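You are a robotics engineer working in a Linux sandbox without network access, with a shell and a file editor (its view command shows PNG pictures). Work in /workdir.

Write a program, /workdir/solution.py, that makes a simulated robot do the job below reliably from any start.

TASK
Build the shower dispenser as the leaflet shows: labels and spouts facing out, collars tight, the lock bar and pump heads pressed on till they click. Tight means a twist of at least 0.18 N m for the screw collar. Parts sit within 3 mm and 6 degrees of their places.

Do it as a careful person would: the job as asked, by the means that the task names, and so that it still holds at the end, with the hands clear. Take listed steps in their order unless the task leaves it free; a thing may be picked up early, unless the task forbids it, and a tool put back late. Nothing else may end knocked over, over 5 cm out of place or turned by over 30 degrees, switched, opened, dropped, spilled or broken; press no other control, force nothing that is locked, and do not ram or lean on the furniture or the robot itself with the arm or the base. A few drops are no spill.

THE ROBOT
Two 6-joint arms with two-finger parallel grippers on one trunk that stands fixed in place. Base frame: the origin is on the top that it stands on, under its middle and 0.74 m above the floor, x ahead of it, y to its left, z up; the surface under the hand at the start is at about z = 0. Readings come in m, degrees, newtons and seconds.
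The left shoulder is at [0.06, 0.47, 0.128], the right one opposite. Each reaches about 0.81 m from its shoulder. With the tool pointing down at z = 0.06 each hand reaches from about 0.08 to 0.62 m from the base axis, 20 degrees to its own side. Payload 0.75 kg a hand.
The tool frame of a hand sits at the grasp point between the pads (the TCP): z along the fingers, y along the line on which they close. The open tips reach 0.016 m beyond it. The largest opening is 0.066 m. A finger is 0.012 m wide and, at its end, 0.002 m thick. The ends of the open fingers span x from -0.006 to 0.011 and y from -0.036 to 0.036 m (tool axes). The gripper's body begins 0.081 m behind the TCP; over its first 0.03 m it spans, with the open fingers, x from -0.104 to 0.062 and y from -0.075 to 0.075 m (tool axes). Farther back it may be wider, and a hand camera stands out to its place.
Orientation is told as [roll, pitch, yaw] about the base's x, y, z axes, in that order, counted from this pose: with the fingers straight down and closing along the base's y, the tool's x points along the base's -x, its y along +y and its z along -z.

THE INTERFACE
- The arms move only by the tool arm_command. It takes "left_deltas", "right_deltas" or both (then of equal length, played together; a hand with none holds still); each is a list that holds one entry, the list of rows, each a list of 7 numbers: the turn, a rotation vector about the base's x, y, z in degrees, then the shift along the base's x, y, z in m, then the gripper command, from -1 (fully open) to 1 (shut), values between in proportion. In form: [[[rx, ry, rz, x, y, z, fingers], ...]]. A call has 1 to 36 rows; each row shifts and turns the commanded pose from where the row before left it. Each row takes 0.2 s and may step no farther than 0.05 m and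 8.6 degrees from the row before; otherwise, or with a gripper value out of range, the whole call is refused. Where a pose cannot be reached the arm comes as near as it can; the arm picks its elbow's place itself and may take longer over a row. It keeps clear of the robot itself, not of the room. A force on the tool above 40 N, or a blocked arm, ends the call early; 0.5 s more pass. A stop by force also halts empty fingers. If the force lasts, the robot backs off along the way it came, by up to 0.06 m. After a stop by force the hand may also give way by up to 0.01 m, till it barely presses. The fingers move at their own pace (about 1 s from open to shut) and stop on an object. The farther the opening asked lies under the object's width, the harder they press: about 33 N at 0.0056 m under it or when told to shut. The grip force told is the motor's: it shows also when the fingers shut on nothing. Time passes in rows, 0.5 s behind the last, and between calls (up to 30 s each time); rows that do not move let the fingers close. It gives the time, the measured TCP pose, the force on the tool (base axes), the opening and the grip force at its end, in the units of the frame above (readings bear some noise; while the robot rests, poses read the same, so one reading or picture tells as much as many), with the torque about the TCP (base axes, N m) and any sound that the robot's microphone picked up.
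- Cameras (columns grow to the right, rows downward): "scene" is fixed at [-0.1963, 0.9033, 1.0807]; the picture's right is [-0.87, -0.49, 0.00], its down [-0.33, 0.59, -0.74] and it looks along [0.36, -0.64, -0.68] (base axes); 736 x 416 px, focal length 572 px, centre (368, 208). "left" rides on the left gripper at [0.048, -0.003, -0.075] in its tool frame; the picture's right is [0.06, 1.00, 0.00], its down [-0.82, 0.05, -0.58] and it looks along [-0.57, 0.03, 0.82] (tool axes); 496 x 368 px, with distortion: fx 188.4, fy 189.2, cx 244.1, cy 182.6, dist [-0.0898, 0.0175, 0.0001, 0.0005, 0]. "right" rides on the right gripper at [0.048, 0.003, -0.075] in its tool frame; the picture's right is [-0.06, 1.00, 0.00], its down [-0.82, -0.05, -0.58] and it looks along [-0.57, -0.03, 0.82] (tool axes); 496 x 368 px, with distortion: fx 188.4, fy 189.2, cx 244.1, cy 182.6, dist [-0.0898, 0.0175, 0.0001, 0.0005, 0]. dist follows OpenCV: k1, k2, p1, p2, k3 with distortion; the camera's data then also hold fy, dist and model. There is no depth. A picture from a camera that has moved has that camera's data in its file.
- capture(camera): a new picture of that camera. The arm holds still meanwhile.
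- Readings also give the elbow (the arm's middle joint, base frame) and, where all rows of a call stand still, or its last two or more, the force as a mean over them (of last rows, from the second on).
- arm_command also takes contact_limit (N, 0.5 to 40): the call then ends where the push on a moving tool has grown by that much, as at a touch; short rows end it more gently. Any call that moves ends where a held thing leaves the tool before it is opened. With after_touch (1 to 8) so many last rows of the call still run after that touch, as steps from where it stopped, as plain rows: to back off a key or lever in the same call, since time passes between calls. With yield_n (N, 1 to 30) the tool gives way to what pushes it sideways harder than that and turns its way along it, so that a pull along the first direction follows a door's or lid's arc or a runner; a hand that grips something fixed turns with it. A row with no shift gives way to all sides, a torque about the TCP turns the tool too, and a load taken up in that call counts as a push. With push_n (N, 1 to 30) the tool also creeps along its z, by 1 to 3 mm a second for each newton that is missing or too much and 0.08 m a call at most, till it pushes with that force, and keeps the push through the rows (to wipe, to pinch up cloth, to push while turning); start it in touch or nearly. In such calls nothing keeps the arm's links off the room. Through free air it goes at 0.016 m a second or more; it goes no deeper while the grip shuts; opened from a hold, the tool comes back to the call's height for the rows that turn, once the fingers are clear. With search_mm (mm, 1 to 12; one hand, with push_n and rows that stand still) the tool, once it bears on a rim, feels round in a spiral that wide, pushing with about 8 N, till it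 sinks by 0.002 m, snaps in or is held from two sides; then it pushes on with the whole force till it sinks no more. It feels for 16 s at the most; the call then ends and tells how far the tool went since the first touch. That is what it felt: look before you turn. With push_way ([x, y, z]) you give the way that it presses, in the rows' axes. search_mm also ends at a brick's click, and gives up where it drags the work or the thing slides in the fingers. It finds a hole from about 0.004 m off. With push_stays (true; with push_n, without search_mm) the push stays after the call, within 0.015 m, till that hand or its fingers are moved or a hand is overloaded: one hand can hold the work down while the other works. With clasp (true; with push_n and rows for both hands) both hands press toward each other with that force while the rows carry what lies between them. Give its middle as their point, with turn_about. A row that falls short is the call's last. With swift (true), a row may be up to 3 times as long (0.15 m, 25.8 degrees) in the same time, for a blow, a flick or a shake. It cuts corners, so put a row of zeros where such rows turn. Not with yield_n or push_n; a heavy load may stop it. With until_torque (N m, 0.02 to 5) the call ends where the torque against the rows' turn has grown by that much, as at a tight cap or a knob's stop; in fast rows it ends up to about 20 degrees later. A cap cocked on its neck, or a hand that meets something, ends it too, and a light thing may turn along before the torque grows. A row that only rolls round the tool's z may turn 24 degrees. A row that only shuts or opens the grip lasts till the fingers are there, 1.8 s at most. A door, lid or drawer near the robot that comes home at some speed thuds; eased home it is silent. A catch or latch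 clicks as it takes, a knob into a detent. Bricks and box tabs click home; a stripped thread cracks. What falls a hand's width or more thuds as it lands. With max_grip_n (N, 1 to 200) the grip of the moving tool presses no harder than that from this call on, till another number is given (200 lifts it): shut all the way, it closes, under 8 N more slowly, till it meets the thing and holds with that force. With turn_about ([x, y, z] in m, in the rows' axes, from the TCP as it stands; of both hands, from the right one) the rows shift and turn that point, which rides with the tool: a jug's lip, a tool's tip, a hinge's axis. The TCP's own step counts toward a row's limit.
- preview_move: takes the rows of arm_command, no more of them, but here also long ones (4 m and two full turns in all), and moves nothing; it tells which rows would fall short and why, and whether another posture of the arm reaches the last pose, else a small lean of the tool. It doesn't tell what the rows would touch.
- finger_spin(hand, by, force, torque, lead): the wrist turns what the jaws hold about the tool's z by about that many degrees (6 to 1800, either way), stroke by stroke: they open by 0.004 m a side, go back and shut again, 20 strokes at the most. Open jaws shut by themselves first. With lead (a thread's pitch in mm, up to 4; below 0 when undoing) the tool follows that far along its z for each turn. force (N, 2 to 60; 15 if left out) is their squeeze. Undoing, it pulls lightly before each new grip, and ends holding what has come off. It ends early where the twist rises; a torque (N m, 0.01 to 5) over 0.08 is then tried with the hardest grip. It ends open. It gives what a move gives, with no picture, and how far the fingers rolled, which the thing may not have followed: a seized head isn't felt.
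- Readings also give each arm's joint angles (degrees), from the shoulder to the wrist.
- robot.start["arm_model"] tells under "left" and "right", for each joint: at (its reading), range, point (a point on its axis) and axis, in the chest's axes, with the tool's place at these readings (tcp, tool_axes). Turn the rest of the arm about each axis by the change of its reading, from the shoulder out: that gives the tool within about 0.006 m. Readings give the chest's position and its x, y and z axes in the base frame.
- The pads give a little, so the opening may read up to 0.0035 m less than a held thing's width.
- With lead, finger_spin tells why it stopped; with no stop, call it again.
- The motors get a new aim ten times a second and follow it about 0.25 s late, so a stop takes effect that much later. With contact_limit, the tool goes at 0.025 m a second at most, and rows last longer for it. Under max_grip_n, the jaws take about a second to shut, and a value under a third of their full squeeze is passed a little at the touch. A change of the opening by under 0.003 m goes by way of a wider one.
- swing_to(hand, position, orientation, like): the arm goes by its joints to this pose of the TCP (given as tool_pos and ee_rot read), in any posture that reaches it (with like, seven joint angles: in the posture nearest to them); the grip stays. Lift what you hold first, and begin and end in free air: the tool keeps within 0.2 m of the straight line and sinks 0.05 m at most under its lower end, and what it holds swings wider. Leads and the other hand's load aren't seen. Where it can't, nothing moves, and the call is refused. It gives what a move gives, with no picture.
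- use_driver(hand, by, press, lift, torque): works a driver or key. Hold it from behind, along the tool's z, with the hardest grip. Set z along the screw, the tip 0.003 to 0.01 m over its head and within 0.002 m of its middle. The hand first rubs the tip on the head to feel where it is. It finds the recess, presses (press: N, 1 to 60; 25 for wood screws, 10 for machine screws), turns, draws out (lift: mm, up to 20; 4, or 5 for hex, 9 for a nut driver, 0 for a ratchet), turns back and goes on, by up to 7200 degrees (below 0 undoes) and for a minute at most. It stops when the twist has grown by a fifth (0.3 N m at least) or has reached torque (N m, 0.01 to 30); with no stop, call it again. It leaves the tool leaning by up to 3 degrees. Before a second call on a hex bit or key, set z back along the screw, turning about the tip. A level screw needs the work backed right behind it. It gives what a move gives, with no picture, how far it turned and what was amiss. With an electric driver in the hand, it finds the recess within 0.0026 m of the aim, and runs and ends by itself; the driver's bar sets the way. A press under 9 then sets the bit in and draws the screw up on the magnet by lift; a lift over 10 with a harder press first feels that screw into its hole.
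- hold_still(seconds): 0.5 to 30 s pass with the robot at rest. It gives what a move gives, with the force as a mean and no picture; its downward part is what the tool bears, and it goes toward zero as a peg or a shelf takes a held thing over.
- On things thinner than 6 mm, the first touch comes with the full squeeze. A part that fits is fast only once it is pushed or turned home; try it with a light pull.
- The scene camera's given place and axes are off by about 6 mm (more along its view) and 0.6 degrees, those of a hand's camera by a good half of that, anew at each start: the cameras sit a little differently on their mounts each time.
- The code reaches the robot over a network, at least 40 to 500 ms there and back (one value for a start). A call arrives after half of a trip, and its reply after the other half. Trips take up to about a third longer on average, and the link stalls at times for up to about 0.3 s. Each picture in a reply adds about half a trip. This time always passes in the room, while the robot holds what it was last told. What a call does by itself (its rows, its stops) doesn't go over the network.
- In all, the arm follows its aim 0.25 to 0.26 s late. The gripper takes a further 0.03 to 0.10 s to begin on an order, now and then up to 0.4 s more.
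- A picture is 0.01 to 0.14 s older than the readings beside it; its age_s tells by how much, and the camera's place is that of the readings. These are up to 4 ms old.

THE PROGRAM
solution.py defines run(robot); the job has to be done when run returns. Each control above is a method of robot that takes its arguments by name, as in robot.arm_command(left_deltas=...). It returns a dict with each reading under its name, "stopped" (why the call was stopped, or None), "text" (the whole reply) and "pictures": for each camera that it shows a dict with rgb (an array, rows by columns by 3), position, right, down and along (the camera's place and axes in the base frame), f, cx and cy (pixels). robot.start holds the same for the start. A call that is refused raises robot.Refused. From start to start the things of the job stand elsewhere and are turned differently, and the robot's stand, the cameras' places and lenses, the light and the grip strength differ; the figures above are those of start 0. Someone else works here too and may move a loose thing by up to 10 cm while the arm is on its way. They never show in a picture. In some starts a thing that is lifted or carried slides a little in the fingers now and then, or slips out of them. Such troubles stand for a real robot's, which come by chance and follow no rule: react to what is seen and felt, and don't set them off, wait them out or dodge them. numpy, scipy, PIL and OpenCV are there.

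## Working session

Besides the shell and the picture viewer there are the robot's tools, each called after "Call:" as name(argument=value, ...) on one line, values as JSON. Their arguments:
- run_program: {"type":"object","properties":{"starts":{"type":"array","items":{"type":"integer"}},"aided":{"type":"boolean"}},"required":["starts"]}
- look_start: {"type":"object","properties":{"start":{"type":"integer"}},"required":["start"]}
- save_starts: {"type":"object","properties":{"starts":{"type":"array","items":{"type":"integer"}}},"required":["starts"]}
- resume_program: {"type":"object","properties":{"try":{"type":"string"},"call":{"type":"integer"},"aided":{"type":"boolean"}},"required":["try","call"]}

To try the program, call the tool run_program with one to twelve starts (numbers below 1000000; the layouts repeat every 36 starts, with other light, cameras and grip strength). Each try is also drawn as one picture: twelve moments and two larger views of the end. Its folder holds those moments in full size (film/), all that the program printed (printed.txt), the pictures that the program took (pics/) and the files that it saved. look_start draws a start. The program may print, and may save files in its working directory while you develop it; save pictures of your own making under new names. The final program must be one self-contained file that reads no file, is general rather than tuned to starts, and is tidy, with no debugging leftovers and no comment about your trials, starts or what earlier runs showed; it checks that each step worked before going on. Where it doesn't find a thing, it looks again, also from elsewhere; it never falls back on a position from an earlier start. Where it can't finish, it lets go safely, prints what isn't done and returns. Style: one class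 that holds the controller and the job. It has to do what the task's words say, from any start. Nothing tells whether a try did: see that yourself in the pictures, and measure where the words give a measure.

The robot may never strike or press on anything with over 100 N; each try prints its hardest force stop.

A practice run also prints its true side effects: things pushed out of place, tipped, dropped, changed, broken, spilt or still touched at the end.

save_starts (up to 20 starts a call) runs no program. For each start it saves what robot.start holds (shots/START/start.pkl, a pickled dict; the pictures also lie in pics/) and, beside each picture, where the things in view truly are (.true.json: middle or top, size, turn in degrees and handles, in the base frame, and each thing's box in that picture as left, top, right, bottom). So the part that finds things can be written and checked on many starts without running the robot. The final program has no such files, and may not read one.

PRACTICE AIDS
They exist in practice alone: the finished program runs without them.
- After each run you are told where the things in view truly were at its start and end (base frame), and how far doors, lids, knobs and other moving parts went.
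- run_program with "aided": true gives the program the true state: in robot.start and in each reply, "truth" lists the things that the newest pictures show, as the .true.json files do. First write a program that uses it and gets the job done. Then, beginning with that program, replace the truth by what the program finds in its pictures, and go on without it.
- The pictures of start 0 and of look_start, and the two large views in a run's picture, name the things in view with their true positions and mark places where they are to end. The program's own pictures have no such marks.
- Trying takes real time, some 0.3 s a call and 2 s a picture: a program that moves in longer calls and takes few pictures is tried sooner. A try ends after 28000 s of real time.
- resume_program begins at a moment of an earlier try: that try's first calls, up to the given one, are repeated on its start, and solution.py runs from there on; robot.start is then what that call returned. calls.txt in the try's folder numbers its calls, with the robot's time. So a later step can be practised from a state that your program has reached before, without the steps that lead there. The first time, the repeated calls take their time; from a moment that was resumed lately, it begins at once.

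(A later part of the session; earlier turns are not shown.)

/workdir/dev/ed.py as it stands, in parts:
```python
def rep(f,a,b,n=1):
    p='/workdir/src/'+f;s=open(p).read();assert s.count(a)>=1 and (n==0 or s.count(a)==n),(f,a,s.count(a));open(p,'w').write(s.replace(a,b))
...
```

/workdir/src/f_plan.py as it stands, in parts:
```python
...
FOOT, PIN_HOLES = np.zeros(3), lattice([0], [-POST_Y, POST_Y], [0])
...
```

```bash
cd /workdir; cat src/m_ctl.py; cat src/f_plan.py
```

```text
# ------------------------------------------------------ controller and job

PARKED = {hand: joints_for(hand, tool_at((0.3, 0.5 * side, 0.27), -90 * DEG * side)) for hand, side in SIDE.items()}
SURVEY = [(0.3, 0.5, 0.235, -90, 0), (0.3, 0.34, 0.235, -90, 0), (0.28, 0.18, 0.235, -90, 0), (0.27, 0.03, 0.235, -90, 0),
          (0.25, -0.04, 0.235, -85, 22), (0.2, 0.05, 0.27, -150, -15), (0.3, 0.1, 0.235, -170, 0), (0.2, 0.3, 0.235, -170, 0),
          (0.17, 0.22, 0.235, -20, 0), (0.27, 0.05, 0.235, 0, 0), (0.33, 0.1, 0.27, 0, 25), (0.42, 0.2, 0.235, 0, 10),
          (0.42, 0.45, 0.235, 0, 10), (0.22, 0.62, 0.25, 140, 0)]
INVENTORY = {"leaflet": 1, "rack": 1, "pump": 3, "rest": 1, "orange": 1, "green": 1, "white": 1, "bar": 1, "collar": 3, "head": 3}
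BAYS = {"orange": BAY_PITCH, "white": 0.0, "green": -BAY_PITCH}
RELAY_COST = 3.0
TOUCH, TIGHT = 5.5, 0.26
COLLAR_GRIP, COLLAR_OPENING, STROKE_END = 0.0145, 0.048, 125 * DEG


class Setback(Exception):
    """A step did not work as planned."""


class DispenserBuilder:
    """Drives the two arms and builds the dispenser."""

    def __init__(self, robot):
        self.robot = robot
        self.arms = {hand: Record(hand=hand, offsets=np.zeros(6), mount=CAMERA_MOUNT[hand], foot=np.eye(4), table=None,
                                  lead=np.zeros(6), asked=OPEN, held=None) for hand in SIDE}
        self.things, self.views, self.sounds, self.built, self.last_seen = [], [], [], {}, {}
        self.random, self.restless = np.random.default_rng(0), 0.0
        self.note(robot.start)

    # -- readings

    def note(self, reading):
        """Takes in a reply's readings. Gives why the call was stopped, if it was."""
        self.reading = reading
        for hand, arm in self.arms.items():
            axes = Rotation.from_euler("xyz", reading[hand + "_ee_rot"], degrees=True).as_matrix() @ TOOL_DOWN
            arm.joints = joints_for(hand, frame(reading[hand + "_tool_pos"], axes))
            arm.opening, arm.force = reading[hand + "_opening"], np.array(reading[hand + "_force"])
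            arm.twist = abs(reading[hand + "_torque"][2])
        self.sounds += [str(reading["heard"])] if reading.get("heard") else []
        return reading.get("stopped")

    def heard(self, sound):
        return any(sound in one for one in self.sounds)

    def tool(self, arm):
        return true_tool(arm, arm.joints)

    def picture(self, arm):
        shot = self.robot.capture(camera=arm.hand)["pictures"][arm.hand]
        left, _, right = np.linalg.svd(np.c_[shot["right"], shot["down"], shot["along"]])
        told = frame(shot["position"], left @ right) @ inverse(CAMERA_MOUNT[arm.hand])
        view = Record(hand=arm.hand, image=np.array(shot["rgb"], np.uint8), joints=joints_for(arm.hand, told),
                      opening=arm.opening, dist=np.array(shot["dist"]), focal=np.array([shot["f"], shot["fy"]]),
                      centre=np.array([shot["cx"], shot["cy"]]))
        settle_view(view, arm)
        if arm.table is not None:
            view.colours = colour_maps(view.image, arm.table)
        return view

    # -- motion

    def anchor(self, arm, joints=None):
        """Aims an arm by an absolute command (by default where it is), so that its aim is known."""
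        if joints is None:
            joints = arm.joints + np.mean(joint_slack(arm.hand, arm.joints), 0)
        pose = tool_pose(arm.hand, joints)
        angles = Rotation.from_matrix(pose[:3, :3] @ TOOL_DOWN).as_euler("xyz", degrees=True)
        try:
            self.note(self.robot.swing_to(hand=arm.hand, position=pose[:3, 3].tolist(), orientation=angles.tolist(),
                                          like=np.insert(joints / DEG * MIRROR[arm.hand], 2, 0).tolist()))
            arm.lead = joints - arm.joints
        except self.robot.Refused:
            arm.lead = np.clip(arm.lead, *joint_slack(arm.hand, arm.joints))

    def follow(self, arm, path, **options):
        """Runs the joints through a path, a row for each entry, leading them by their slack."""
        path = np.vstack([arm.joints, path])
        low, high = joint_slack(arm.hand, path)
        leads = [arm.lead]
        for step, below, above in zip(np.diff(path, axis=0), low[1:], high[1:]):
            leads.append(np.where(step > 0.03 * DEG, above, np.where(step < -0.03 * DEG, below, np.clip(leads[-1], below, above))))
        return self.aim(arm, np.vstack([path[0] + leads[1], path[1:] + leads[1:]]), **options)

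    def aim(self, arm, aims, **options):
        """Sends the joints' aim through some values, a row for each, and keeps track of its lead."""
        aims = np.vstack([arm.joints + arm.lead, aims])
        poses = tool_pose(arm.hand, np.vstack([aims[0]] + [spaced(arm.hand, pair, 0.047, 8.3 * DEG)[1:] for pair in zip(aims, aims[1:])]))
        stopped = self.send(arm, [step_between(a, b) for a, b in zip(poses, poses[1:])] + [np.zeros(6)], **options)
        if not stopped:
            arm.lead = aims[-1] - arm.joints
        return stopped

    def send(self, arm, steps, **options):
        """Sends steps of the commanded pose, with the fingers at the opening last asked for."""
        rows = [[*(step[:3] / DEG).tolist(), *step[3:].tolist(), float(np.clip(1 - 2 * arm.asked / OPEN, -1, 1))]
                for step in steps]
        for first in range(0, len(rows), 36):
            stopped = self.note(self.robot.arm_command(**{arm.hand + "_deltas": [rows[first:first + 36]]}, **options))
            if stopped:
                arm.lead = np.zeros(6)
            if arm.held is not None and (arm.opening < 0.003 or "left the tool" in (stopped or "")):
                thing, arm.held = arm.held, None
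                thing.pose = self.tool(arm) @ arm.hold
                self.lose(thing, f"the {thing.kind} slipped out of the fingers")
            if stopped:
                return stopped
        return None

    def glide(self, arm, pose, pace=0.012, **options):
        """Moves the tool straight to a pose, or as far as it reaches, so many metres in each row."""
        start = self.tool(arm)
        step = step_between(start, pose)
        rows = int(np.ceil(max(np.linalg.norm(step[3:]) / pace, np.linalg.norm(step[:3]) / (5 * DEG), 1)))
        path = motor_joints(arm, np.array([nudged(start, step * (k + 1) / rows) for k in range(rows)]))
        path = path[:np.cumprod(joint_margin(path) > min(joint_margin(arm.joints), 0) - 2 * DEG).sum()]
        return self.follow(arm, path, **options) if len(path) else None

    def correct(self, arm, pose, point=PINCH):
        """Takes one careful step toward a pose, judged at a point of the tool."""
        point = np.reshape(point, (-1, 3)).mean(0)
        now = self.tool(arm) @ frame(point)
        error = step_between(now, pose @ frame(point))
        sinking = abs(error[5]) > 0.0018
        weights = 1 / np.array([DEG, DEG, DEG, 0.0002, 0.0002, 0.0003 if sinking else 0.001])
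        damping = 1 / (np.array([1, 3, 3, 1.5, 3, 3] if sinking else [1, 0.25, 0.3, 1.5, 1, 3]) * DEG)
        slope = weights[:, None] * np.array([step_between(now, true_tool(arm, arm.joints + 1e-5 * one) @ frame(point)) / 1e-5
                                             for one in np.eye(6)]).T
        change = np.linalg.solve(slope.T @ slope + np.diag(damping ** 2), slope.T @ (error * weights * [0.7, 0.7, 0.7, 0.7, 0.7, 1]))
        low, high = joint_slack(arm.hand, arm.joints)
        slack = np.where(change > 0, np.maximum(high - arm.lead, 0), np.minimum(low - arm.lead, 0))
        change += slack * (0.5 * ramp(np.abs(change), 0.03 * DEG, 0.1 * DEG) + 0.4 * ramp(np.abs(change), 0.2 * DEG, 0.6 * DEG))
        return self.aim(arm, arm.joints + arm.lead + np.outer([0.5, 1], change))

    def miss(self, arm, pose, point=PINCH):
        """How far a point of the tool is from where a pose would put it: sideways, and above it."""
        error = np.reshape(carry(self.tool(arm), point) - carry(pose, point), (-1, 3))
        return np.linalg.norm(error[:, :2], axis=1).max(), error[:, 2].mean()

    def settle(self, arm, pose, point=PINCH, within=0.0006, tries=6):
        for _ in range(tries):
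            aside, above = self.miss(arm, pose, point)
            if aside < within and abs(above) < 0.002:
                return
            self.correct(arm, pose, point)

    def lower(self, arm, pose, point=PINCH, stride=0.004):
        """Steers down to a pose in short strides till it is there, touches or clicks. Gives the height left."""
        stalls, sounds, unloaded = 0, len(self.sounds), np.inf
        while stalls < 2 and len(self.sounds) == sounds:
            above, unloaded = self.miss(arm, pose, point)[1], min(unloaded, max(arm.force[2], 0))
            if above < 0.0008 or self.correct(arm, raised(pose, max(above - stride, min(above - 0.002, 0))), point):
                break
            sunk = above - self.miss(arm, pose, point)[1]
            stalls = stalls + 1 if sunk < 0.0006 else 0
            if sunk < stride / 2 and arm.force[2] > unloaded + TOUCH:
                break
        return self.miss(arm, pose, point)[1]

    def press(self, arm, force):
        """Pushes straight down with a force."""
        self.send(arm, np.zeros((10, 6)), push_n=force, push_way=[0, 0, -1])
        arm.lead = np.zeros(6)

    def roll(self, arm, angle, pace, sink=0.0, **options):
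        """Rolls the tool by so much in each row while it sinks. Gives why it was stopped, if it was."""
        shares = np.linspace(0, 1, int(np.ceil(abs(angle) / pace)) + 1)[1:, None]
        path = motor_joints(arm, shifted(self.tool(arm), -sink * shares * UP))
        path[:, 5:] += angle * shares
        return self.follow(arm, path, **options)

    def shut_fingers(self, arm, force=200):
        arm.asked = 0
        self.send(arm, [np.zeros(6)], max_grip_n=force)

    def open_fingers(self, arm, opening):
        """Opens the fingers; the robot may shift the arm's aim as it lets go, so that is set anew."""
        arm.asked = opening
        self.send(arm, [np.zeros(6)], max_grip_n=200)
        self.anchor(arm)

    def rise(self, arm, height):
        self.glide(arm, raised(self.tool(arm), height))

    def obstacles(self, but=None):
        return FIXTURES + [thing for thing in self.things if thing is not but]

    def balls(self, arm):
        """The hand, with what it holds."""
        if arm.held is None:
            return hand_balls(max(arm.opening, arm.asked))
        balls = PARTS[arm.held.kind].balls
        return np.vstack([hand_balls(arm.opening), np.c_[carry(arm.hold, balls[:, :3]), balls[:, 3]]])

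    def sweep(self, arm, corners, pace=0.036):
        """Goes from corner to corner through joint space."""
        for corner in corners:
            if self.follow(arm, spaced(arm.hand, [arm.joints, corner], pace, pace / 0.036 * 7 * DEG)[1:]):
                raise Setback(f"the {arm.hand} arm was stopped on its way")
            if np.abs(arm.lead - np.clip(arm.lead, *joint_slack(arm.hand, arm.joints))).max() > 2.5 * DEG:
                self.anchor(arm)

    def travel(self, arm, joints):
        """Goes round all known things to some joint angles; the other arm makes room first."""
        for other in self.arms.values():
            if other is not arm and np.abs(other.joints - PARKED[other.hand]).max() > 10 * DEG:
                self.travel_alone(other, PARKED[other.hand])
        self.travel_alone(arm, joints)

    def travel_alone(self, arm, joints):
        corners = plan_path(arm, joints, self.balls(arm), self.obstacles(arm.held), self.random)
        if corners is None:
            raise Setback(f"the {arm.hand} arm finds no free way")
        self.sweep(arm, corners[1:], 0.036 if arm.held is None else 0.026)


# ---------------------------------------------------------------- planning
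# The arm and what it holds are modelled as balls: centre and radius.

OPEN = 0.066
PINCH = np.array([0.003, 0, 0.008])
HOVER = 0.04
BODY_BALLS = np.array([(0, y, -0.096, 0.022) for y in (-0.06, -0.03, 0, 0.03, 0.06)] + [
    (0.05, 0, -0.087, 0.019), (0.028, 0, -0.1, 0.018), (-0.045, 0, -0.136, 0.032),
    (-0.084, -0.009, -0.122, 0.036), (-0.084, 0.009, -0.122, 0.036), (0, 0, -0.125, 0.042), (0, 0, -0.16, 0.046), (0, 0, -0.2, 0.05)])
FIXTURES = [Record(kind="fixture", pose=np.eye(4), shape=shape([], solids)) for solids in (
    [block(2, 2, -1, 0)], [block(0.1, 2, 0, 1, x=0.82)], *([block(2, 0.1, 0, 1, y=y)] for y in (-0.89, 0.89)),
    [cylinder(0.05, 0, 0.06), cylinder(0.035, 0, 1)],
    *([cylinder(0.122, 0, 0.076, *at[:2]), cylinder(0.065, 0, 0.17, *at[:2]), block(0.08, 0.045, 0, 0.06, at[0] - 0.08, at[1])]
      for at in SHOULDER.values()))]


def part(height, width, rise, balls, gates, play, yaws=np.arange(0, 360, 15), spins=False, clicks=False, long=False):
    """How a part is handled: pinched at a height, from these sides; lifted by rise out of its seat.

    gates: the narrow places on its way down into the seat, each with the heights at which it begins
    and ends, the points of the part that must pass it, and how near they must come.
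    play: held up higher than this over its seat, it hangs on a rim. spins: it fits its seat from any
    of its sides. clicks: it is pressed on. long: the camera should see it from the side.
    """
    leans = np.array([0, 10, 20, 30, 40, 50, 60, -15, -30]) * DEG
    grasps = tool_at(height * UP, np.array(yaws)[None] * DEG, leans[:, None]) @ frame(-PINCH)
    return Record(grasps=grasps.reshape(-1, 4, 4), sides=len(yaws), width=width, opening=min(width + 0.018, OPEN),
                  rise=rise, balls=np.array(balls, float), gates=gates, play=play, spins=spins, clicks=clicks,
                  blind=np.repeat(long * (leans < 0), len(yaws)))


FOOT, PIN_HOLES = np.zeros(3), lattice([0], [-POST_Y, POST_Y], [0])
BOTTLE_PART = part(0.136, 0.0256, 0.052, [(0, 0, z, 0.032) for z in (0.026, 0.05, 0.075, 0.1)],
                   [(0.045, 0.028, FOOT, 0.0009), (0.007, 0, FOOT, 0.004)], 0.006)
PARTS = {**dict.fromkeys(COLOURS, BOTTLE_PART),
         "pump": part(0.0145, 0.0138, 0.137, [(0, 0, -0.003, 0.014)] + [(0, 0, z, 0.008) for z in np.linspace(-0.12, -0.02, 8)],
                      [(0.133, 0.098, TUBE_END * UP, 0.0015), (0.04, 0, FOOT, 0.001)], 0.006, spins=True, long=True),
         "collar": part(0.0115, 0.0344, 0.054, [(x, y, 0.009, 0.012) for x, y, _ in circle(0, 0.008, 4)],
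                        [(0.051, 0.026, FOOT, 0.0012), (0.02, 0, FOOT, 0.0005)], 0.003, spins=True),
         "bar": part(0.0085, 0.054, 0.068, [(x, y, 0.003, 0.011) for x, y, _ in lattice([-0.018, 0.018], np.linspace(-0.123, 0.123, 13), [0])],
                     [(0.028, 0, PIN_HOLES, 0.0008)], 0.007, yaws=(90, 270), spins=True, clicks=True),
         "head": part(0.013, 0.0252, HOVER, [(0, 0, 0.011, 0.014), (-0.02, 0, 0.018, 0.006), (-0.032, 0, 0.018, 0.006)],
                      [(0.018, 0, FOOT, 0.0005)], 0.007, yaws=[k + yaw for k in (0, 180) for yaw in range(-24, 25, 12)], clicks=True)}
HOPS = np.array([(1.3, 0), (-1.3, 0), (0.5, 1.2), (0.5, -1.2), (-0.7, -1.1), (-0.7, 1.1), (0, 0), (2.6, 0), (-2.6, 0),
                 (1.9, 1.6), (1.9, -1.6), (-1.9, -1.6), (-1.9, 1.6), (0, 2.4), (0, -2.4)]) / 1000 @ np.eye(2, 3)


def hand_balls(opening):
    z = np.array([15.5, 12.5, 9, 4, -2, -10, -20, -32, -46, -62, -76]) / 1000
    inner, outer = np.interp(z, [-0.045, -0.005], [0.005, 0]), np.interp(z, [-0.042, 0.017], [0.024, 0.0018])
    radius = (outer - inner) / 2
    back = np.interp(z, [-0.076, -0.052, 0.0154], [-0.018, -0.0237, -0.002]) + 0.7 * radius
    front = np.interp(z, [-0.076, -0.042, 0.0174], [0.021, 0.024, 0.009]) - 0.7 * radius
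    return np.vstack([np.c_[x, side * (opening / 2 + inner + radius), z, radius]
                      for x in (back, front) for side in (-1, 1)] + [BODY_BALLS])


def clearance(arm, joints, balls, things, far=0.03):
    """For each set of joint angles, the least gap (up to far) between the arm and some things, or its hand and itself."""
    elbow, wrist, tool = arm_chain(arm.hand, joints + arm.offsets)
    links = [elbow + (end - elbow) * share for end, shares in ((wrist, (0, 0.2, 0.4, 0.6, 0.8)), (SHOULDER[arm.hand], (0.2, 0.4)))
             for share in shares]
    centres = carry(tool, balls[:, :3])
    upper, offsets = (elbow - SHOULDER[arm.hand])[:, None], centres - SHOULDER[arm.hand]
    offsets -= upper * np.clip((offsets * upper).sum(2, keepdims=True) / UPPER_ARM ** 2, 0, 1)
    own_gap = (np.linalg.norm(offsets, axis=2) - balls[:, 3]).min(1) - 0.04
    points = carry(arm.foot, np.concatenate([centres, np.stack(links, 1)], 1).reshape(-1, 3))
    radii = np.tile(np.r_[balls[:, 3], [0.045] * len(links)], len(joints))
    gaps = np.full(len(points), far)
    for thing in things:
        corners = carry(thing.pose, np.vstack(thing.shape.hulls))
        low, high, near = corners.min(0) - far, corners.max(0) + far, np.flatnonzero(points[:, 2] - radii < corners[:, 2].max() + far)
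        near = near[((points[near] + radii[near, None] > low) & (points[near] - radii[near, None] < high)).all(1)]
        if len(near):
            gaps[near] = np.minimum(gaps[near], distance_to(gather([thing]), points[near]) - radii[near])
    return np.minimum(gaps.reshape(len(joints), len(balls) + len(links)).min(1), own_gap)


def column_costs(arm, tools, opening, rise, things):
    """How awkward it is to come straight down from rise to each tool pose; infinite where it can't be."""
    heights = np.r_[0, 0.012, np.linspace(0.026, rise, int(rise / 0.025) + 1)]
    joints = motor_joints(arm, frame(tools[:, None, :3, 3] + heights[:, None] * UP, tools[:, None, :3, :3]))
    margin = joint_margin(joints).min(1)
    usable = (margin > 3 * DEG) & (np.ptp(joints, axis=1).max(1) < 70 * DEG)
    costs = np.full(len(tools), np.inf)
    if usable.any():
        gaps = clearance(arm, joints[usable].reshape(-1, 6), hand_balls(opening), things).reshape(usable.sum(), -1)
        room = gaps[:, 1:].min(1)
        costs[usable] = np.where((gaps[:, 0] > -0.0012) & (room > 0.0015), 3 * ramp(room, 0.007, 0.0015), np.inf)
    lean = np.arccos(np.clip(-tools[:, 2, 2], -1, 1))
    return costs + (lean / (30 * DEG)) ** 2 + ramp(margin, 15 * DEG, 3 * DEG) + 0.2 * (joints[:, 0, 5] / np.pi) ** 2


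def pair_grasps(handling, taking, leaving):
    """The cheapest cost of taking a part and leaving it, and the index of the grasp at each end."""
    sides = handling.sides if handling.spins else 1
    taking, leaving = taking.reshape(-1, sides), leaving.reshape(-1, sides)
    total = taking.min(1) + leaving.min(1)
    best = total.argmin()
    return total[best], best * sides + taking[best].argmin(), best * sides + leaving[best].argmin()


def plan_path(arm, goal, balls, things, random):
    """The corners of a free path through joint space that keeps high where it can, or None."""
    ends = np.array([arm.joints, goal])
    poses = true_tool(arm, ends)
    end_room = clearance(arm, ends, balls, things)

    def free(joints, room):
        away = np.linalg.norm(true_tool(arm, joints)[:, None, :3, 3] - poses[:, :3, 3], axis=2)
        away += 0.03 * np.abs(joints[:, None] - ends).max(2)
        return clearance(arm, joints, balls, things) >= np.minimum((end_room - 0.003 + 5.5 * room * away).min(1), room)

    for count, room in ((150, 0.022), (300, 0.015), (500, 0.008)):
        share = np.clip(random.uniform(-0.6, 1.6, (4 * count, 1)), 0, 1)
        middle = true_tool(arm, ends[0] + share * (ends[1] - ends[0]))
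        shifts = random.normal(0, 0.06, (4 * count, 3)) * (1, 1, 0) + random.uniform(0, 0.3, (4 * count, 1)) * UP
        shifts += random.uniform(0, 0.4, (4 * count, 1)) ** 2 * 2 * (SHOULDER[arm.hand] - middle[:, :3, 3]) * (1, 1, 0)
        lifts = [raised(pose, height) for pose in poses for height in (0.02, 0.05, 0.09, 0.13, 0.17, 0.21)]
        nodes = motor_joints(arm, np.concatenate([lifts, shifted(middle, shifts)]))
        nodes[len(lifts)::6] = random.normal(ends[random.integers(2, size=len(nodes))], 9 * DEG)[len(lifts)::6]
        nodes = nodes[joint_margin(nodes) > 3 * DEG]
        nodes = np.vstack([ends, nodes[free(nodes, room)][:count]])
        tools = true_tool(arm, nodes)
        low = ramp((carry(tools, balls[:, :3])[..., 2] - balls[:, 3]).min(1), 0.17, 0.12)
        offsets = tools[:, None, :3, 3] - tools[:, :3, 3]
        costs = (np.linalg.norm(offsets, axis=2) + 0.05 * np.linalg.norm(nodes[:, None] - nodes, axis=2) + 0.04
                 + 3 * np.maximum(low[:, None], low) * np.linalg.norm(offsets[..., :2], axis=2))
        passed = set()
        for _ in range(300):
            before, route = dijkstra(costs, indices=1, return_predecessors=True)[1], [0]
            while before[route[-1]] >= 0:
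                route.append(before[route[-1]])
            if len(route) == 1:
                break
            for a, b in zip(route, route[1:]):
                if (a, b) not in passed and not free(spaced(arm.hand, nodes[[a, b]], 0.008, 3 * DEG), room).all():
                    costs[a, b] = costs[b, a] = 0
                    break
                passed.add((a, b))
            else:
                return nodes[route]
    return None


def choose_look(arm, lens, points, normals, things, balls, distance, random):
    """Joint angles from which the camera shows most of some points well, and how well (0 to 1).

    lens is any picture of that camera; normals, where not zero, tell which way each point faces.
    """
    count = 3000
    aim = points[random.integers(len(points), size=count)]
    yaw, lean = random.uniform(-np.pi, np.pi, count), random.uniform(-15, 45, count) * DEG
    tools = tool_at(np.zeros((count, 3)), yaw, lean)
    cameras = tools @ arm.mount
    sight = unit(np.c_[random.uniform(-0.3, 0.3, count), random.uniform(-0.6, -0.1, count), np.ones(count)])
    eyes = aim - (cameras[:, :3, :3] @ sight[..., None])[..., 0] * distance * random.uniform(0.8, 1.7, (count, 1))
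    tools[:, :3, 3] = eyes - cameras[:, :3, 3]
    joints = motor_joints(arm, tools)
    usable = np.flatnonzero((joint_margin(joints) > 6 * DEG) & (tools[:, 2, 3] > 0.2))[:250]
    if len(usable):
        usable = usable[clearance(arm, joints[usable], balls, things) > 0.025]
    blockers, best = gather(things), (None, 0)
    for k in usable:
        pixels = project(lens, carry(lens.pose @ inverse(tools[k] @ arm.mount), points))
        rays = eyes[k] - points
        span = np.linalg.norm(rays, axis=1)
        worth = (1 - read_map(lens.mask, pixels)) * np.minimum(distance / span, 1)
        worth *= np.where(normals.any(1), ramp((rays * normals).sum(1) / span, 0.15, 0.55), 1)
        penalty = 1 - 0.03 * np.abs(joints[k] - arm.joints).max()
        if worth.mean() * penalty > best[1]:
            best = max(best, (joints[k], (worth * ~hidden_by(blockers, eyes[k], points)).mean() * penalty), key=lambda pair: pair[1])
    return best
```

```bash
cd /workdir; cat dev/mk.py; cat > dev/t.py <<'E'
from ed import *
rep('f_plan.py','[(0.018, 0, FOOT, 0.0005)], 0.007,','[(0.018, 0, FOOT, 0.0005)], 0.009,')
E
cat dev/ed.py; cd dev; python3 t.py; cd ..; python3 dev/mk.py dev/dbg.py; grep -n "0.0005)\], 0.009" solution.py | cut -c1-80; python3 -c "import ast;ast.parse(open('/workdir/solution.py').read())"
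```

```text
import glob,sys
s=''.join(open(f).read() for f in sorted(glob.glob('/workdir/src/[a-z]_*.py')))
for f in sys.argv[1:]: s+='\n\n'+open(f).read()
open('/workdir/solution.py','w').write(s);compile(s,'solution.py','exec');print(len(s.splitlines()),'lines')
def rep(f,a,b,n=1):
    p='/workdir/src/'+f;s=open(p).read();assert s.count(a)>=1 and (n==0 or s.count(a)==n),(f,a,s.count(a));open(p,'w').write(s.replace(a,b))
def cut(f,a,z,b):
    "replace from a up to (not including) z"
    p='/workdir/src/'+f;s=open(p).read();i=s.index(a);j=s.index(z,i+1) if z else len(s);open(p,'w').write(s[:i]+b+s[j:])
1856 lines
914:                      [(0.018, 0, FOOT, 0.0005)], 0.009, yaws=[k + yaw for k
```

Call:
run_program(starts=[7,10,12,14,15,16,17,18], aided=true)

```text
start 7: the program ran to its end; ended at 1275 s after 832 calls; force stops 0; side effects: none; picture: runs/027_start7/film.png
truly, at the start (base frame, m): orange dispenser bottle middle [0.104, 0.172, 0.071], turned 83.0 degrees; dip tube pump middle [0.395, -0.28, 0.094], turned -90.0 degrees; white dispenser bottle middle [0.28, 0.136, 0.071], turned -8.0 degrees; dip tube pump middle [0.395, -0.34, 0.094], turned -90.0 degrees; green dispenser bottle middle [0.151, 0.003, 0.071], turned 174.0 degrees; dip tube pump middle [0.395, -0.4, 0.094], turned -90.0 degrees; screw collar middle [0.387, 0.042, 0.009], turned 147.0 degrees; pump head middle [0.072, -0.32, 0.011], turned -138.0 degrees; screw collar middle [0.151, -0.216, 0.009], turned -135.0 degrees; pump head middle [0.219, -0.35, 0.011], turned -96.0 degrees; screw collar middle [0.29, -0.534, 0.009], turned 14.0 degrees; pump head middle [0.29, -0.385, 0.011], turned 157.0 degrees; lock bar middle [0.249, 0.371, 0.017], turned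 -95.0 degrees; leaflet middle [0.635, 0.087, 0.133], turned -83.0 degrees
truly, at the end (base frame, m): orange dispenser bottle middle [0.3, 0.018, 0.079], turned -93.0 degrees; dip tube pump middle [0.3, 0.018, 0.106], turned -62.0 degrees; white dispenser bottle middle [0.301, -0.05, 0.079], turned -89.0 degrees; dip tube pump middle [0.3, -0.05, 0.106], turned -58.0 degrees; green dispenser bottle middle [0.3, -0.118, 0.079], turned -93.0 degrees; dip tube pump middle [0.3, -0.118, 0.106], turned -49.0 degrees; screw collar middle [0.3, 0.018, 0.146], turned -45.0 degrees; pump head middle [0.288, 0.019, 0.186], turned -92.0 degrees; screw collar middle [0.301, -0.05, 0.146], turned -163.0 degrees; pump head middle [0.287, -0.05, 0.186], turned -88.0 degrees; screw collar middle [0.3, -0.118, 0.146], turned 77.0 degrees; pump head middle [0.288, -0.118, 0.186], turned -89.0 degrees; lock bar middle [0.3, -0.05, 0.137], turned -90.0 degrees
The dispenser is built.

start 10: the program ran to its end; ended at 1582 s after 724 calls; force stops 0; side effects: none; picture: runs/027_start10/film.png
truly, at the start (base frame, m): orange dispenser bottle middle [0.43, 0.123, 0.071], turned -145.0 degrees; dip tube pump middle [0.395, -0.23, 0.094], turned -90.0 degrees; white dispenser bottle middle [0.088, 0.147, 0.071], turned 179.0 degrees; dip tube pump middle [0.395, -0.29, 0.094], turned -90.0 degrees; green dispenser bottle middle [0.137, -0.006, 0.071], turned -157.0 degrees; dip tube pump middle [0.395, -0.35, 0.094], turned -90.0 degrees; screw collar middle [0.216, -0.055, 0.009], turned -73.0 degrees; pump head middle [0.425, -0.041, 0.011], turned 75.0 degrees; screw collar middle [0.199, -0.373, 0.009], turned -20.0 degrees; pump head middle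 [0.314, -0.211, 0.011], turned 161.0 degrees; screw collar middle [0.126, -0.191, 0.009], turned -61.0 degrees; pump head middle [0.379, -0.128, 0.011], turned 180.0 degrees; lock bar middle [0.167, 0.317, 0.006], turned -19.0 degrees; leaflet middle [0.604, 0.034, 0.133], turned -84.0 degrees
truly, at the end (base frame, m): orange dispenser bottle middle [0.3, 0.068, 0.079], turned -93.0 degrees; dip tube pump middle [0.299, 0.068, 0.106], turned -44.0 degrees; white dispenser bottle middle [0.3, 0.0, 0.079], turned -93.0 degrees; dip tube pump middle [0.3, 0.0, 0.106], turned -64.0 degrees; green dispenser bottle middle [0.299, -0.068, 0.079], turned -90.0 degrees; dip tube pump middle [0.299, -0.068, 0.106], turned -44.0 degrees; screw collar middle [0.3, 0.068, 0.146], turned -71.0 degrees; pump head middle [0.287, 0.068, 0.186], turned -89.0 degrees; screw collar middle [0.299, -0.068, 0.146], turned -3.0 degrees; pump head middle [0.314, -0.211, 0.011], turned 161.0 degrees; screw collar middle [0.3, 0.0, 0.146], turned -89.0 degrees; pump head middle [0.379, -0.128, 0.011], turned 180.0 degrees; lock bar middle [0.3, 0.0, 0.137], turned -90.0 degrees
Setback: the bar sits badly in the fingers
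Setback: no grasp brings the head to its place
Setback: no grasp brings the head to its place
Setback: no grasp brings the head to its place
Setback: no grasp brings the head to its place
Setback: no grasp brings the head to its place
Setback: no grasp brings the head to its place
Not done: the white bottle's pump head, the green bottle's pump head

start 12: the program crashed; ended at 403 s after 225 calls; force stops 0; side effects: none; picture: runs/027_start12/film.png
truly, at the start (base frame, m): orange dispenser bottle middle [0.379, 0.299, 0.071], turned -150.0 degrees; dip tube pump middle [0.395, -0.13, 0.094], turned -90.0 degrees; white dispenser bottle middle [0.379, 0.41, 0.071], turned -93.0 degrees; dip tube pump middle [0.395, -0.19, 0.094], turned -90.0 degrees; green dispenser bottle middle [0.37, 0.111, 0.071], turned -164.0 degrees; dip tube pump middle [0.395, -0.25, 0.094], turned -90.0 degrees; screw collar middle [0.287, -0.186, 0.009], turned -35.0 degrees; pump head middle [0.402, 0.216, 0.011], turned 124.0 degrees; screw collar middle [0.252, -0.112, 0.009], turned 106.0 degrees; screw collar middle [0.122, -0.236, 0.009], turned 108.0 degrees; pump head middle [0.184, -0.167, 0.011], turned 57.0 degrees; lock bar middle [0.142, 0.15, 0.003], turned -115.0 degrees; leaflet middle [0.613, 0.045, 0.133], turned -90.0 degrees
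truly, at the end (base frame, m): orange dispenser bottle middle [0.3, 0.168, 0.079], turned -90.0 degrees; dip tube pump middle [0.395, -0.13, 0.094], turned -90.0 degrees; white dispenser bottle middle [0.301, 0.099, 0.079], turned -90.0 degrees; dip tube pump middle [0.395, -0.19, 0.094], turned -90.0 degrees; green dispenser bottle middle [0.156, 0.006, 0.071], turned -69.0 degrees; dip tube pump middle [0.395, -0.25, 0.094], turned -90.0 degrees; screw collar middle [0.287, -0.186, 0.009], turned -35.0 degrees; pump head middle [0.402, 0.216, 0.011], turned 124.0 degrees; screw collar middle [0.252, -0.112, 0.009], turned 106.0 degrees; pump head middle [0.429, -0.363, 0.011], turned -92.0 degrees; screw collar middle [0.122, -0.236, 0.009], turned 108.0 degrees; pump head middle [0.184, -0.167, 0.011], turned 57.0 degrees; lock bar middle [0.142, 0.15, 0.003], turned -115.0 degrees; leaflet middle [0.613, 0.045, 0.133], turned -90.0 degrees
Setback: the green does not go into its place
Setback: the green is not where it was put
Setback: the green bottle's label was not found
Traceback (most recent call last):
  File "solution.py", line 1839, in traced
    try: step()
         ~~~~^^
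  File "solution.py", line 1663, in fit_bottle
    bottle = self.install(bay, bay)
  File "solution.py", line 1652, in install
    self.face(thing)
    ~~~~~~~~~^^^^^^^
  File "solution.py", line 1370, in face
    raise Setback(f"the {bottle.kind} bottle's label was not found")
<run_path>.Setback: the green bottle's label was not found

During handling of the above exception, another exception occurred:

Traceback (most recent call last):
  File "solution.py", line 1855, in run
    B=Dev(robot);B.build();B.save('end');B.robot.capture(camera='scene')
                 ~~~~~~~^^
  File "solution.py", line 1755, in build
    while steps and self.insist(steps[0][1]):
                    ~~~~~~~~~~~^^^^^^^^^^^^^
  File "solution.py", line 1844, in insist
    return super().insist(traced,*a)
           ~~~~~~~~~~~~~~^^^^^^^^^^^
  File "solution.py", line 1741, in insist
    step()
    ~~~~^^
  File "solution.py", line 1842, in traced
    if s.nf>=2 or s.reading['clock']>2400: s.save('end');raise RuntimeError('dev abort')
                                                         ^^^^^^^^^^^^^^^^^^^^^^^^^^^^^^^
RuntimeError: dev abort

start 14: the program ran to its end; ended at 1442 s after 875 calls; force stops 0; side effects: none; picture: runs/027_start14/film.png
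truly, at the start (base frame, m): orange dispenser bottle middle [0.084, 0.064, 0.071], turned 159.0 degrees; dip tube pump middle [0.395, -0.28, 0.094], turned -90.0 degrees; white dispenser bottle middle [0.09, 0.146, 0.071], turned 106.0 degrees; dip tube pump middle [0.395, -0.34, 0.094], turned -90.0 degrees; green dispenser bottle middle [0.417, 0.041, 0.071], turned 2.0 degrees; dip tube pump middle [0.395, -0.4, 0.094], turned -90.0 degrees; screw collar middle [0.519, -0.441, 0.009], turned 78.0 degrees; pump head middle [0.225, -0.167, 0.011], turned -162.0 degrees; screw collar middle [0.416, -0.158, 0.009], turned -57.0 degrees; pump head middle [0.315, -0.267, 0.011], turned 73.0 degrees; screw collar middle [0.071, -0.206, 0.009], turned 126.0 degrees; pump head middle [0.23, -0.337, 0.011], turned -140.0 degrees; lock bar middle [0.239, 0.243, 0.017], turned 91.0 degrees
truly, at the end (base frame, m): orange dispenser bottle middle [0.301, 0.018, 0.079], turned -91.0 degrees; dip tube pump middle [0.3, 0.018, 0.106], turned -61.0 degrees; white dispenser bottle middle [0.301, -0.049, 0.079], turned -91.0 degrees; dip tube pump middle [0.301, -0.048, 0.106], turned -63.0 degrees; green dispenser bottle middle [0.301, -0.118, 0.079], turned -92.0 degrees; dip tube pump middle [0.3, -0.118, 0.106], turned -46.0 degrees; screw collar middle [0.301, -0.118, 0.146], turned 123.0 degrees; pump head middle [0.288, 0.017, 0.186], turned -88.0 degrees; screw collar middle [0.301, 0.018, 0.146], turned -59.0 degrees; pump head middle [0.289, -0.048, 0.186], turned -92.0 degrees; screw collar middle [0.301, -0.049, 0.146], turned 80.0 degrees; pump head middle [0.287, -0.117, 0.186], turned -92.0 degrees; lock bar middle [0.3, -0.05, 0.137], turned 90.0 degrees
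The dispenser is built.

start 15: the program ran to its end; ended at 1684 s after 932 calls; force stops 1, the hardest at 42 N; side effects: none; picture: runs/027_start15/film.png
truly, at the start (base frame, m): orange dispenser bottle middle [0.35, 0.359, 0.071], turned 3.0 degrees; dip tube pump middle [0.395, -0.33, 0.094], turned -90.0 degrees; white dispenser bottle middle [0.404, 0.278, 0.071], turned -21.0 degrees; dip tube pump middle [0.395, -0.39, 0.094], turned -90.0 degrees; green dispenser bottle middle [0.431, 0.068, 0.071], turned 95.0 degrees; dip tube pump middle [0.395, -0.45, 0.094], turned -90.0 degrees; screw collar middle [0.189, -0.388, 0.009], turned 37.0 degrees; pump head middle [0.495, -0.388, 0.011], turned -30.0 degrees; screw collar middle [0.178, -0.18, 0.009], turned -55.0 degrees; pump head middle [0.096, -0.3, 0.011], turned 119.0 degrees; screw collar middle [0.421, -0.19, 0.009], turned -42.0 degrees; pump head middle [0.473, -0.268, 0.011], turned -2.0 degrees; lock bar middle [0.165, 0.046, 0.011], turned -126.0 degrees
truly, at the end (base frame, m): orange dispenser bottle middle [0.299, -0.031, 0.079], turned -89.0 degrees; dip tube pump middle [0.299, -0.031, 0.106], turned -59.0 degrees; white dispenser bottle middle [0.3, -0.1, 0.079], turned -93.0 degrees; dip tube pump middle [0.301, -0.099, 0.106], turned -46.0 degrees; green dispenser bottle middle [0.3, -0.168, 0.079], turned -93.0 degrees; dip tube pump middle [0.3, -0.168, 0.106], turned -33.0 degrees; screw collar middle [0.3, -0.168, 0.146], turned 52.0 degrees; pump head middle [0.288, -0.167, 0.186], turned -92.0 degrees; screw collar middle [0.299, -0.031, 0.146], turned -83.0 degrees; pump head middle [0.289, -0.099, 0.187], turned -92.0 degrees; screw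 collar middle [0.3, -0.1, 0.146], turned -40.0 degrees; pump head middle [0.287, -0.032, 0.186], turned -88.0 degrees; lock bar middle [0.3, -0.1, 0.137], turned -90.0 degrees
Setback: the orange does not go into its place
Setback: the orange is not where it was put
Setback: the head is not where it was
The dispenser is built.

start 16: the program ran to its end; ended at 1402 s after 920 calls; force stops 0; side effects: none; picture: runs/027_start16/film.png
truly, at the start (base frame, m): orange dispenser bottle middle [0.179, -0.007, 0.071], turned -79.0 degrees; dip tube pump middle [0.395, -0.23, 0.094], turned -90.0 degrees; white dispenser bottle middle [0.439, 0.193, 0.071], turned 52.0 degrees; dip tube pump middle [0.395, -0.29, 0.094], turned -90.0 degrees; green dispenser bottle middle [0.353, 0.233, 0.071], turned 12.0 degrees; dip tube pump middle [0.395, -0.35, 0.094], turned -90.0 degrees; screw collar middle [0.548, -0.323, 0.009], turned 147.0 degrees; pump head middle [0.359, 0.051, 0.011], turned -140.0 degrees; screw collar middle [0.466, -0.165, 0.009], turned -176.0 degrees; pump head middle [0.266, -0.284, 0.011], turned -119.0 degrees; screw collar middle [0.401, -0.066, 0.009], turned 171.0 degrees; pump head middle [0.061, -0.101, 0.011], turned -45.0 degrees; lock bar middle [0.236, 0.264, 0.015], turned 98.0 degrees
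truly, at the end (base frame, m): orange dispenser bottle middle [0.3, 0.069, 0.079], turned -90.0 degrees; dip tube pump middle [0.3, 0.068, 0.106], turned -77.0 degrees; white dispenser bottle middle [0.3, 0.0, 0.079], turned -86.0 degrees; dip tube pump middle [0.3, 0.0, 0.106], turned -61.0 degrees; green dispenser bottle middle [0.3, -0.068, 0.079], turned -93.0 degrees; dip tube pump middle [0.3, -0.068, 0.106], turned -51.0 degrees; screw collar middle [0.3, -0.068, 0.146], turned 178.0 degrees; pump head middle [0.287, 0.068, 0.186], turned -88.0 degrees; screw collar middle [0.3, 0.0, 0.146], turned 158.0 degrees; pump head middle [0.288, -0.068, 0.187], turned -89.0 degrees; screw collar middle [0.3, 0.069, 0.146], turned 112.0 degrees; pump head middle [0.287, 0.0, 0.186], turned -89.0 degrees; lock bar middle [0.3, 0.0, 0.137], turned 90.0 degrees
Setback: the head is not where it was
Setback: the head is not where it was
The dispenser is built.

start 17: the program ran to its end; ended at 1333 s after 756 calls; force stops 0; side effects: none; picture: runs/027_start17/film.png
truly, at the start (base frame, m): orange dispenser bottle middle [0.03, 0.218, 0.071], turned 1.0 degrees; dip tube pump middle [0.395, -0.13, 0.094], turned -90.0 degrees; white dispenser bottle middle [0.366, 0.297, 0.071], turned 67.0 degrees; dip tube pump middle [0.395, -0.19, 0.094], turned -90.0 degrees; green dispenser bottle middle [0.33, 0.46, 0.071], turned 84.0 degrees; dip tube pump middle [0.395, -0.25, 0.094], turned -90.0 degrees; screw collar middle [0.208, 0.146, 0.009], turned 89.0 degrees; pump head middle [0.389, 0.038, 0.011], turned 37.0 degrees; screw collar middle [0.071, 0.112, 0.009], turned -41.0 degrees; pump head middle [0.214, 0.05, 0.011], turned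 113.0 degrees; screw collar middle [0.139, 0.043, 0.009], turned 26.0 degrees; pump head middle [0.174, -0.179, 0.011], turned -22.0 degrees; lock bar middle [0.481, 0.193, 0.003], turned 82.0 degrees; leaflet middle [0.662, 0.201, 0.133], turned -90.0 degrees
truly, at the end (base frame, m): orange dispenser bottle middle [0.3, 0.168, 0.079], turned -92.0 degrees; dip tube pump middle [0.3, 0.167, 0.106], turned -71.0 degrees; white dispenser bottle middle [0.3, 0.1, 0.079], turned -93.0 degrees; dip tube pump middle [0.3, 0.1, 0.106], turned -32.0 degrees; green dispenser bottle middle [0.3, 0.032, 0.079], turned -92.0 degrees; dip tube pump middle [0.3, 0.032, 0.106], turned -62.0 degrees; screw collar middle [0.3, 0.168, 0.146], turned 164.0 degrees; pump head middle [0.287, 0.168, 0.186], turned -91.0 degrees; screw collar middle [0.3, 0.1, 0.146], turned -40.0 degrees; pump head middle [0.287, 0.099, 0.186], turned -88.0 degrees; screw collar middle [0.3, 0.032, 0.146], turned 29.0 degrees; pump head middle [0.288, 0.032, 0.186], turned -91.0 degrees; lock bar middle [0.3, 0.1, 0.137], turned 90.0 degrees
The dispenser is built.

start 18: the program ran to its end; ended at 1700 s after 967 calls; force stops 0; side effects: none; picture: runs/027_start18/film.png
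truly, at the start (base frame, m): orange dispenser bottle middle [0.143, 0.08, 0.071], turned 67.0 degrees; dip tube pump middle [0.395, -0.23, 0.094], turned -90.0 degrees; white dispenser bottle middle [0.326, 0.202, 0.071], turned -30.0 degrees; dip tube pump middle [0.395, -0.29, 0.094], turned -90.0 degrees; green dispenser bottle middle [0.473, 0.024, 0.071], turned -123.0 degrees; dip tube pump middle [0.395, -0.35, 0.094], turned -90.0 degrees; screw collar middle [0.328, -0.256, 0.009], turned 81.0 degrees; pump head middle [0.22, -0.481, 0.011], turned -27.0 degrees; screw collar middle [0.282, -0.401, 0.009], turned 122.0 degrees; pump head middle [0.477, -0.173, 0.011], turned -75.0 degrees; screw collar middle [0.373, -0.095, 0.009], turned -62.0 degrees; pump head middle [0.166, -0.195, 0.011], turned -108.0 degrees; lock bar middle [0.141, 0.233, 0.005], turned 30.0 degrees; leaflet middle [0.639, -0.002, 0.133], turned -91.0 degrees
truly, at the end (base frame, m): orange dispenser bottle middle [0.301, 0.069, 0.079], turned -91.0 degrees; dip tube pump middle [0.3, 0.068, 0.106], turned -76.0 degrees; white dispenser bottle middle [0.3, 0.0, 0.079], turned -92.0 degrees; dip tube pump middle [0.299, 0.0, 0.106], turned -46.0 degrees; green dispenser bottle middle [0.301, -0.067, 0.079], turned -91.0 degrees; dip tube pump middle [0.301, -0.067, 0.106], turned -46.0 degrees; screw collar middle [0.3, 0.0, 0.146], turned 94.0 degrees; pump head middle [0.22, -0.481, 0.011], turned -27.0 degrees; screw collar middle [0.301, -0.067, 0.146], turned 109.0 degrees; pump head middle [0.477, -0.173, 0.011], turned -75.0 degrees; screw collar middle [0.301, 0.069, 0.146], turned 169.0 degrees; pump head middle [0.166, -0.195, 0.011], turned -108.0 degrees; lock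 bar middle [0.183, 0.019, 0.003], turned 86.0 degrees
Setback: the fingers were held up over the collar
Setback: the bar slipped out of the fingers
Setback: the bar does not go into its place
Setback: the bar slipped out of the fingers
Setback: the bar slipped out of the fingers
Setback: the bar does not go into its place
Setback: the bar slipped out of the fingers
Not done: the lock bar, the orange bottle's pump head, the white bottle's pump head, the green bottle's pump head
```

```bash
cd /workdir; cat dev/rs.py | head -30; python3 dev/rs.py 027 | cut -c1-220 | head -80
```

```text
"summary of runs: python3 dev/rs.py 023"
import sys,glob,re,numpy as np
for d in sorted(glob.glob(f'/workdir/runs/{sys.argv[1]}_start*'),key=lambda x:int(x.split('start')[1])):
    L=open(d+'/log.txt').read().splitlines();o=[]
    for l in L:
        if 'SETBACK' in l or 'REFUSED' in l or 'RELAY' in l or re.search('thud|pop|crack|passed its limit',l) or ' press ' in l: o.append(re.sub(r'\s+',' ',l)[:70])
    print(d.split('/')[-1],'|'.join(o[:int(sys.argv[2]) if len(sys.argv)>2 else 12]))
027_start7 619 MOVE head right 7.0 (8 5) (8 5) RELAY [ 101. -103.7 0. ] t 979|680 press 10 [ 0.4 -0.3 -4.8] [ 0.1 -1.1 15.5]|714 press 10 [-0.2 -0.6 -1. ] [ 1.4 3.3 11.2]|715 press 15 [ 0.3 0.3 -4.2] [ 1.8 2.8 17.8]|826 
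027_start10 589 SETBACK the bar sits badly in the fingers 1265.0|637 press 10 [-0.1 -0. -1.1] [ 3.7 8.4 11.4]|641 MOVE head right 3.0 (0 9) (0 9) RELAY [172.1 34.2 0. ] t 1384|699 press 10 [-0.1 0.1 -3.5] [ 4. -4.5 11.3]
027_start12 185 SETBACK the green does not go into its place 322.0|214 SETBACK the green bottle's label was not found 385.5|225 SETBACK the green bottle's label was not found 402.3
027_start14 785 press 10 [ 0.4 1.3 -3.3] [-0.4 2.4 10.5]|786 press 15 [-0.1 1. -2.5] [-1.3 1.2 18. ]|820 press 10 [-0.5 -0.4 -1.5] [ 4. 6.8 13.2]|821 press 15 [ 0.2 -0. -4.1] [ 2.6 4.4 18.6]|853 press 10 [-0.3 0.1 -1.6] 
027_start15 123 # arm_command {'stopped': 'stopped in row 2 (left hand): the force|239 SETBACK the orange does not go into its place 416.7|834 press 10 [ 0.2 0.2 -4.5] [ 2.8 6.4 13.5]|840 SETBACK the head is not where it
027_start16 771 SETBACK the head is not where it was 1179.6|808 press 10 [-0.2 0.3 -1.7] [ 2.4 -3. 10.1]|809 press 15 [ 0. -0.1 -4.1] [ 2.2 -1. 15.8]|856 press 10 [-0.2 -0.2 -1.7] [ 2.6 6.2 12.1]|857 press 15 [-0.1 0.2 -
027_start17 183 MOVE pump right 5.9 (3 3) (3 4) RELAY [294. 32.5 148.8] t 363|721 press 10 [ 0.3 -0.1 -5.5] [ 0.2 -0.2 11.9]|749 press 10 [-0.1 -0.4 -4.6] [ 3.7 6.5 11.9]|750 press 15 [ 0.4 -0.1 -4.5] [ 1.2 3.8 17.4]
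027_start18 357 SETBACK the fingers were held up over the collar 638.8|735 SETBACK the bar slipped out of the fingers 1309.9|768 press 10 [-0. -0. -0.] [ 0.6 -0.3 13.8]|769 press 15 [-0. 0.1 -0.1] [-2. 1.6 15.6]|770 pres
```

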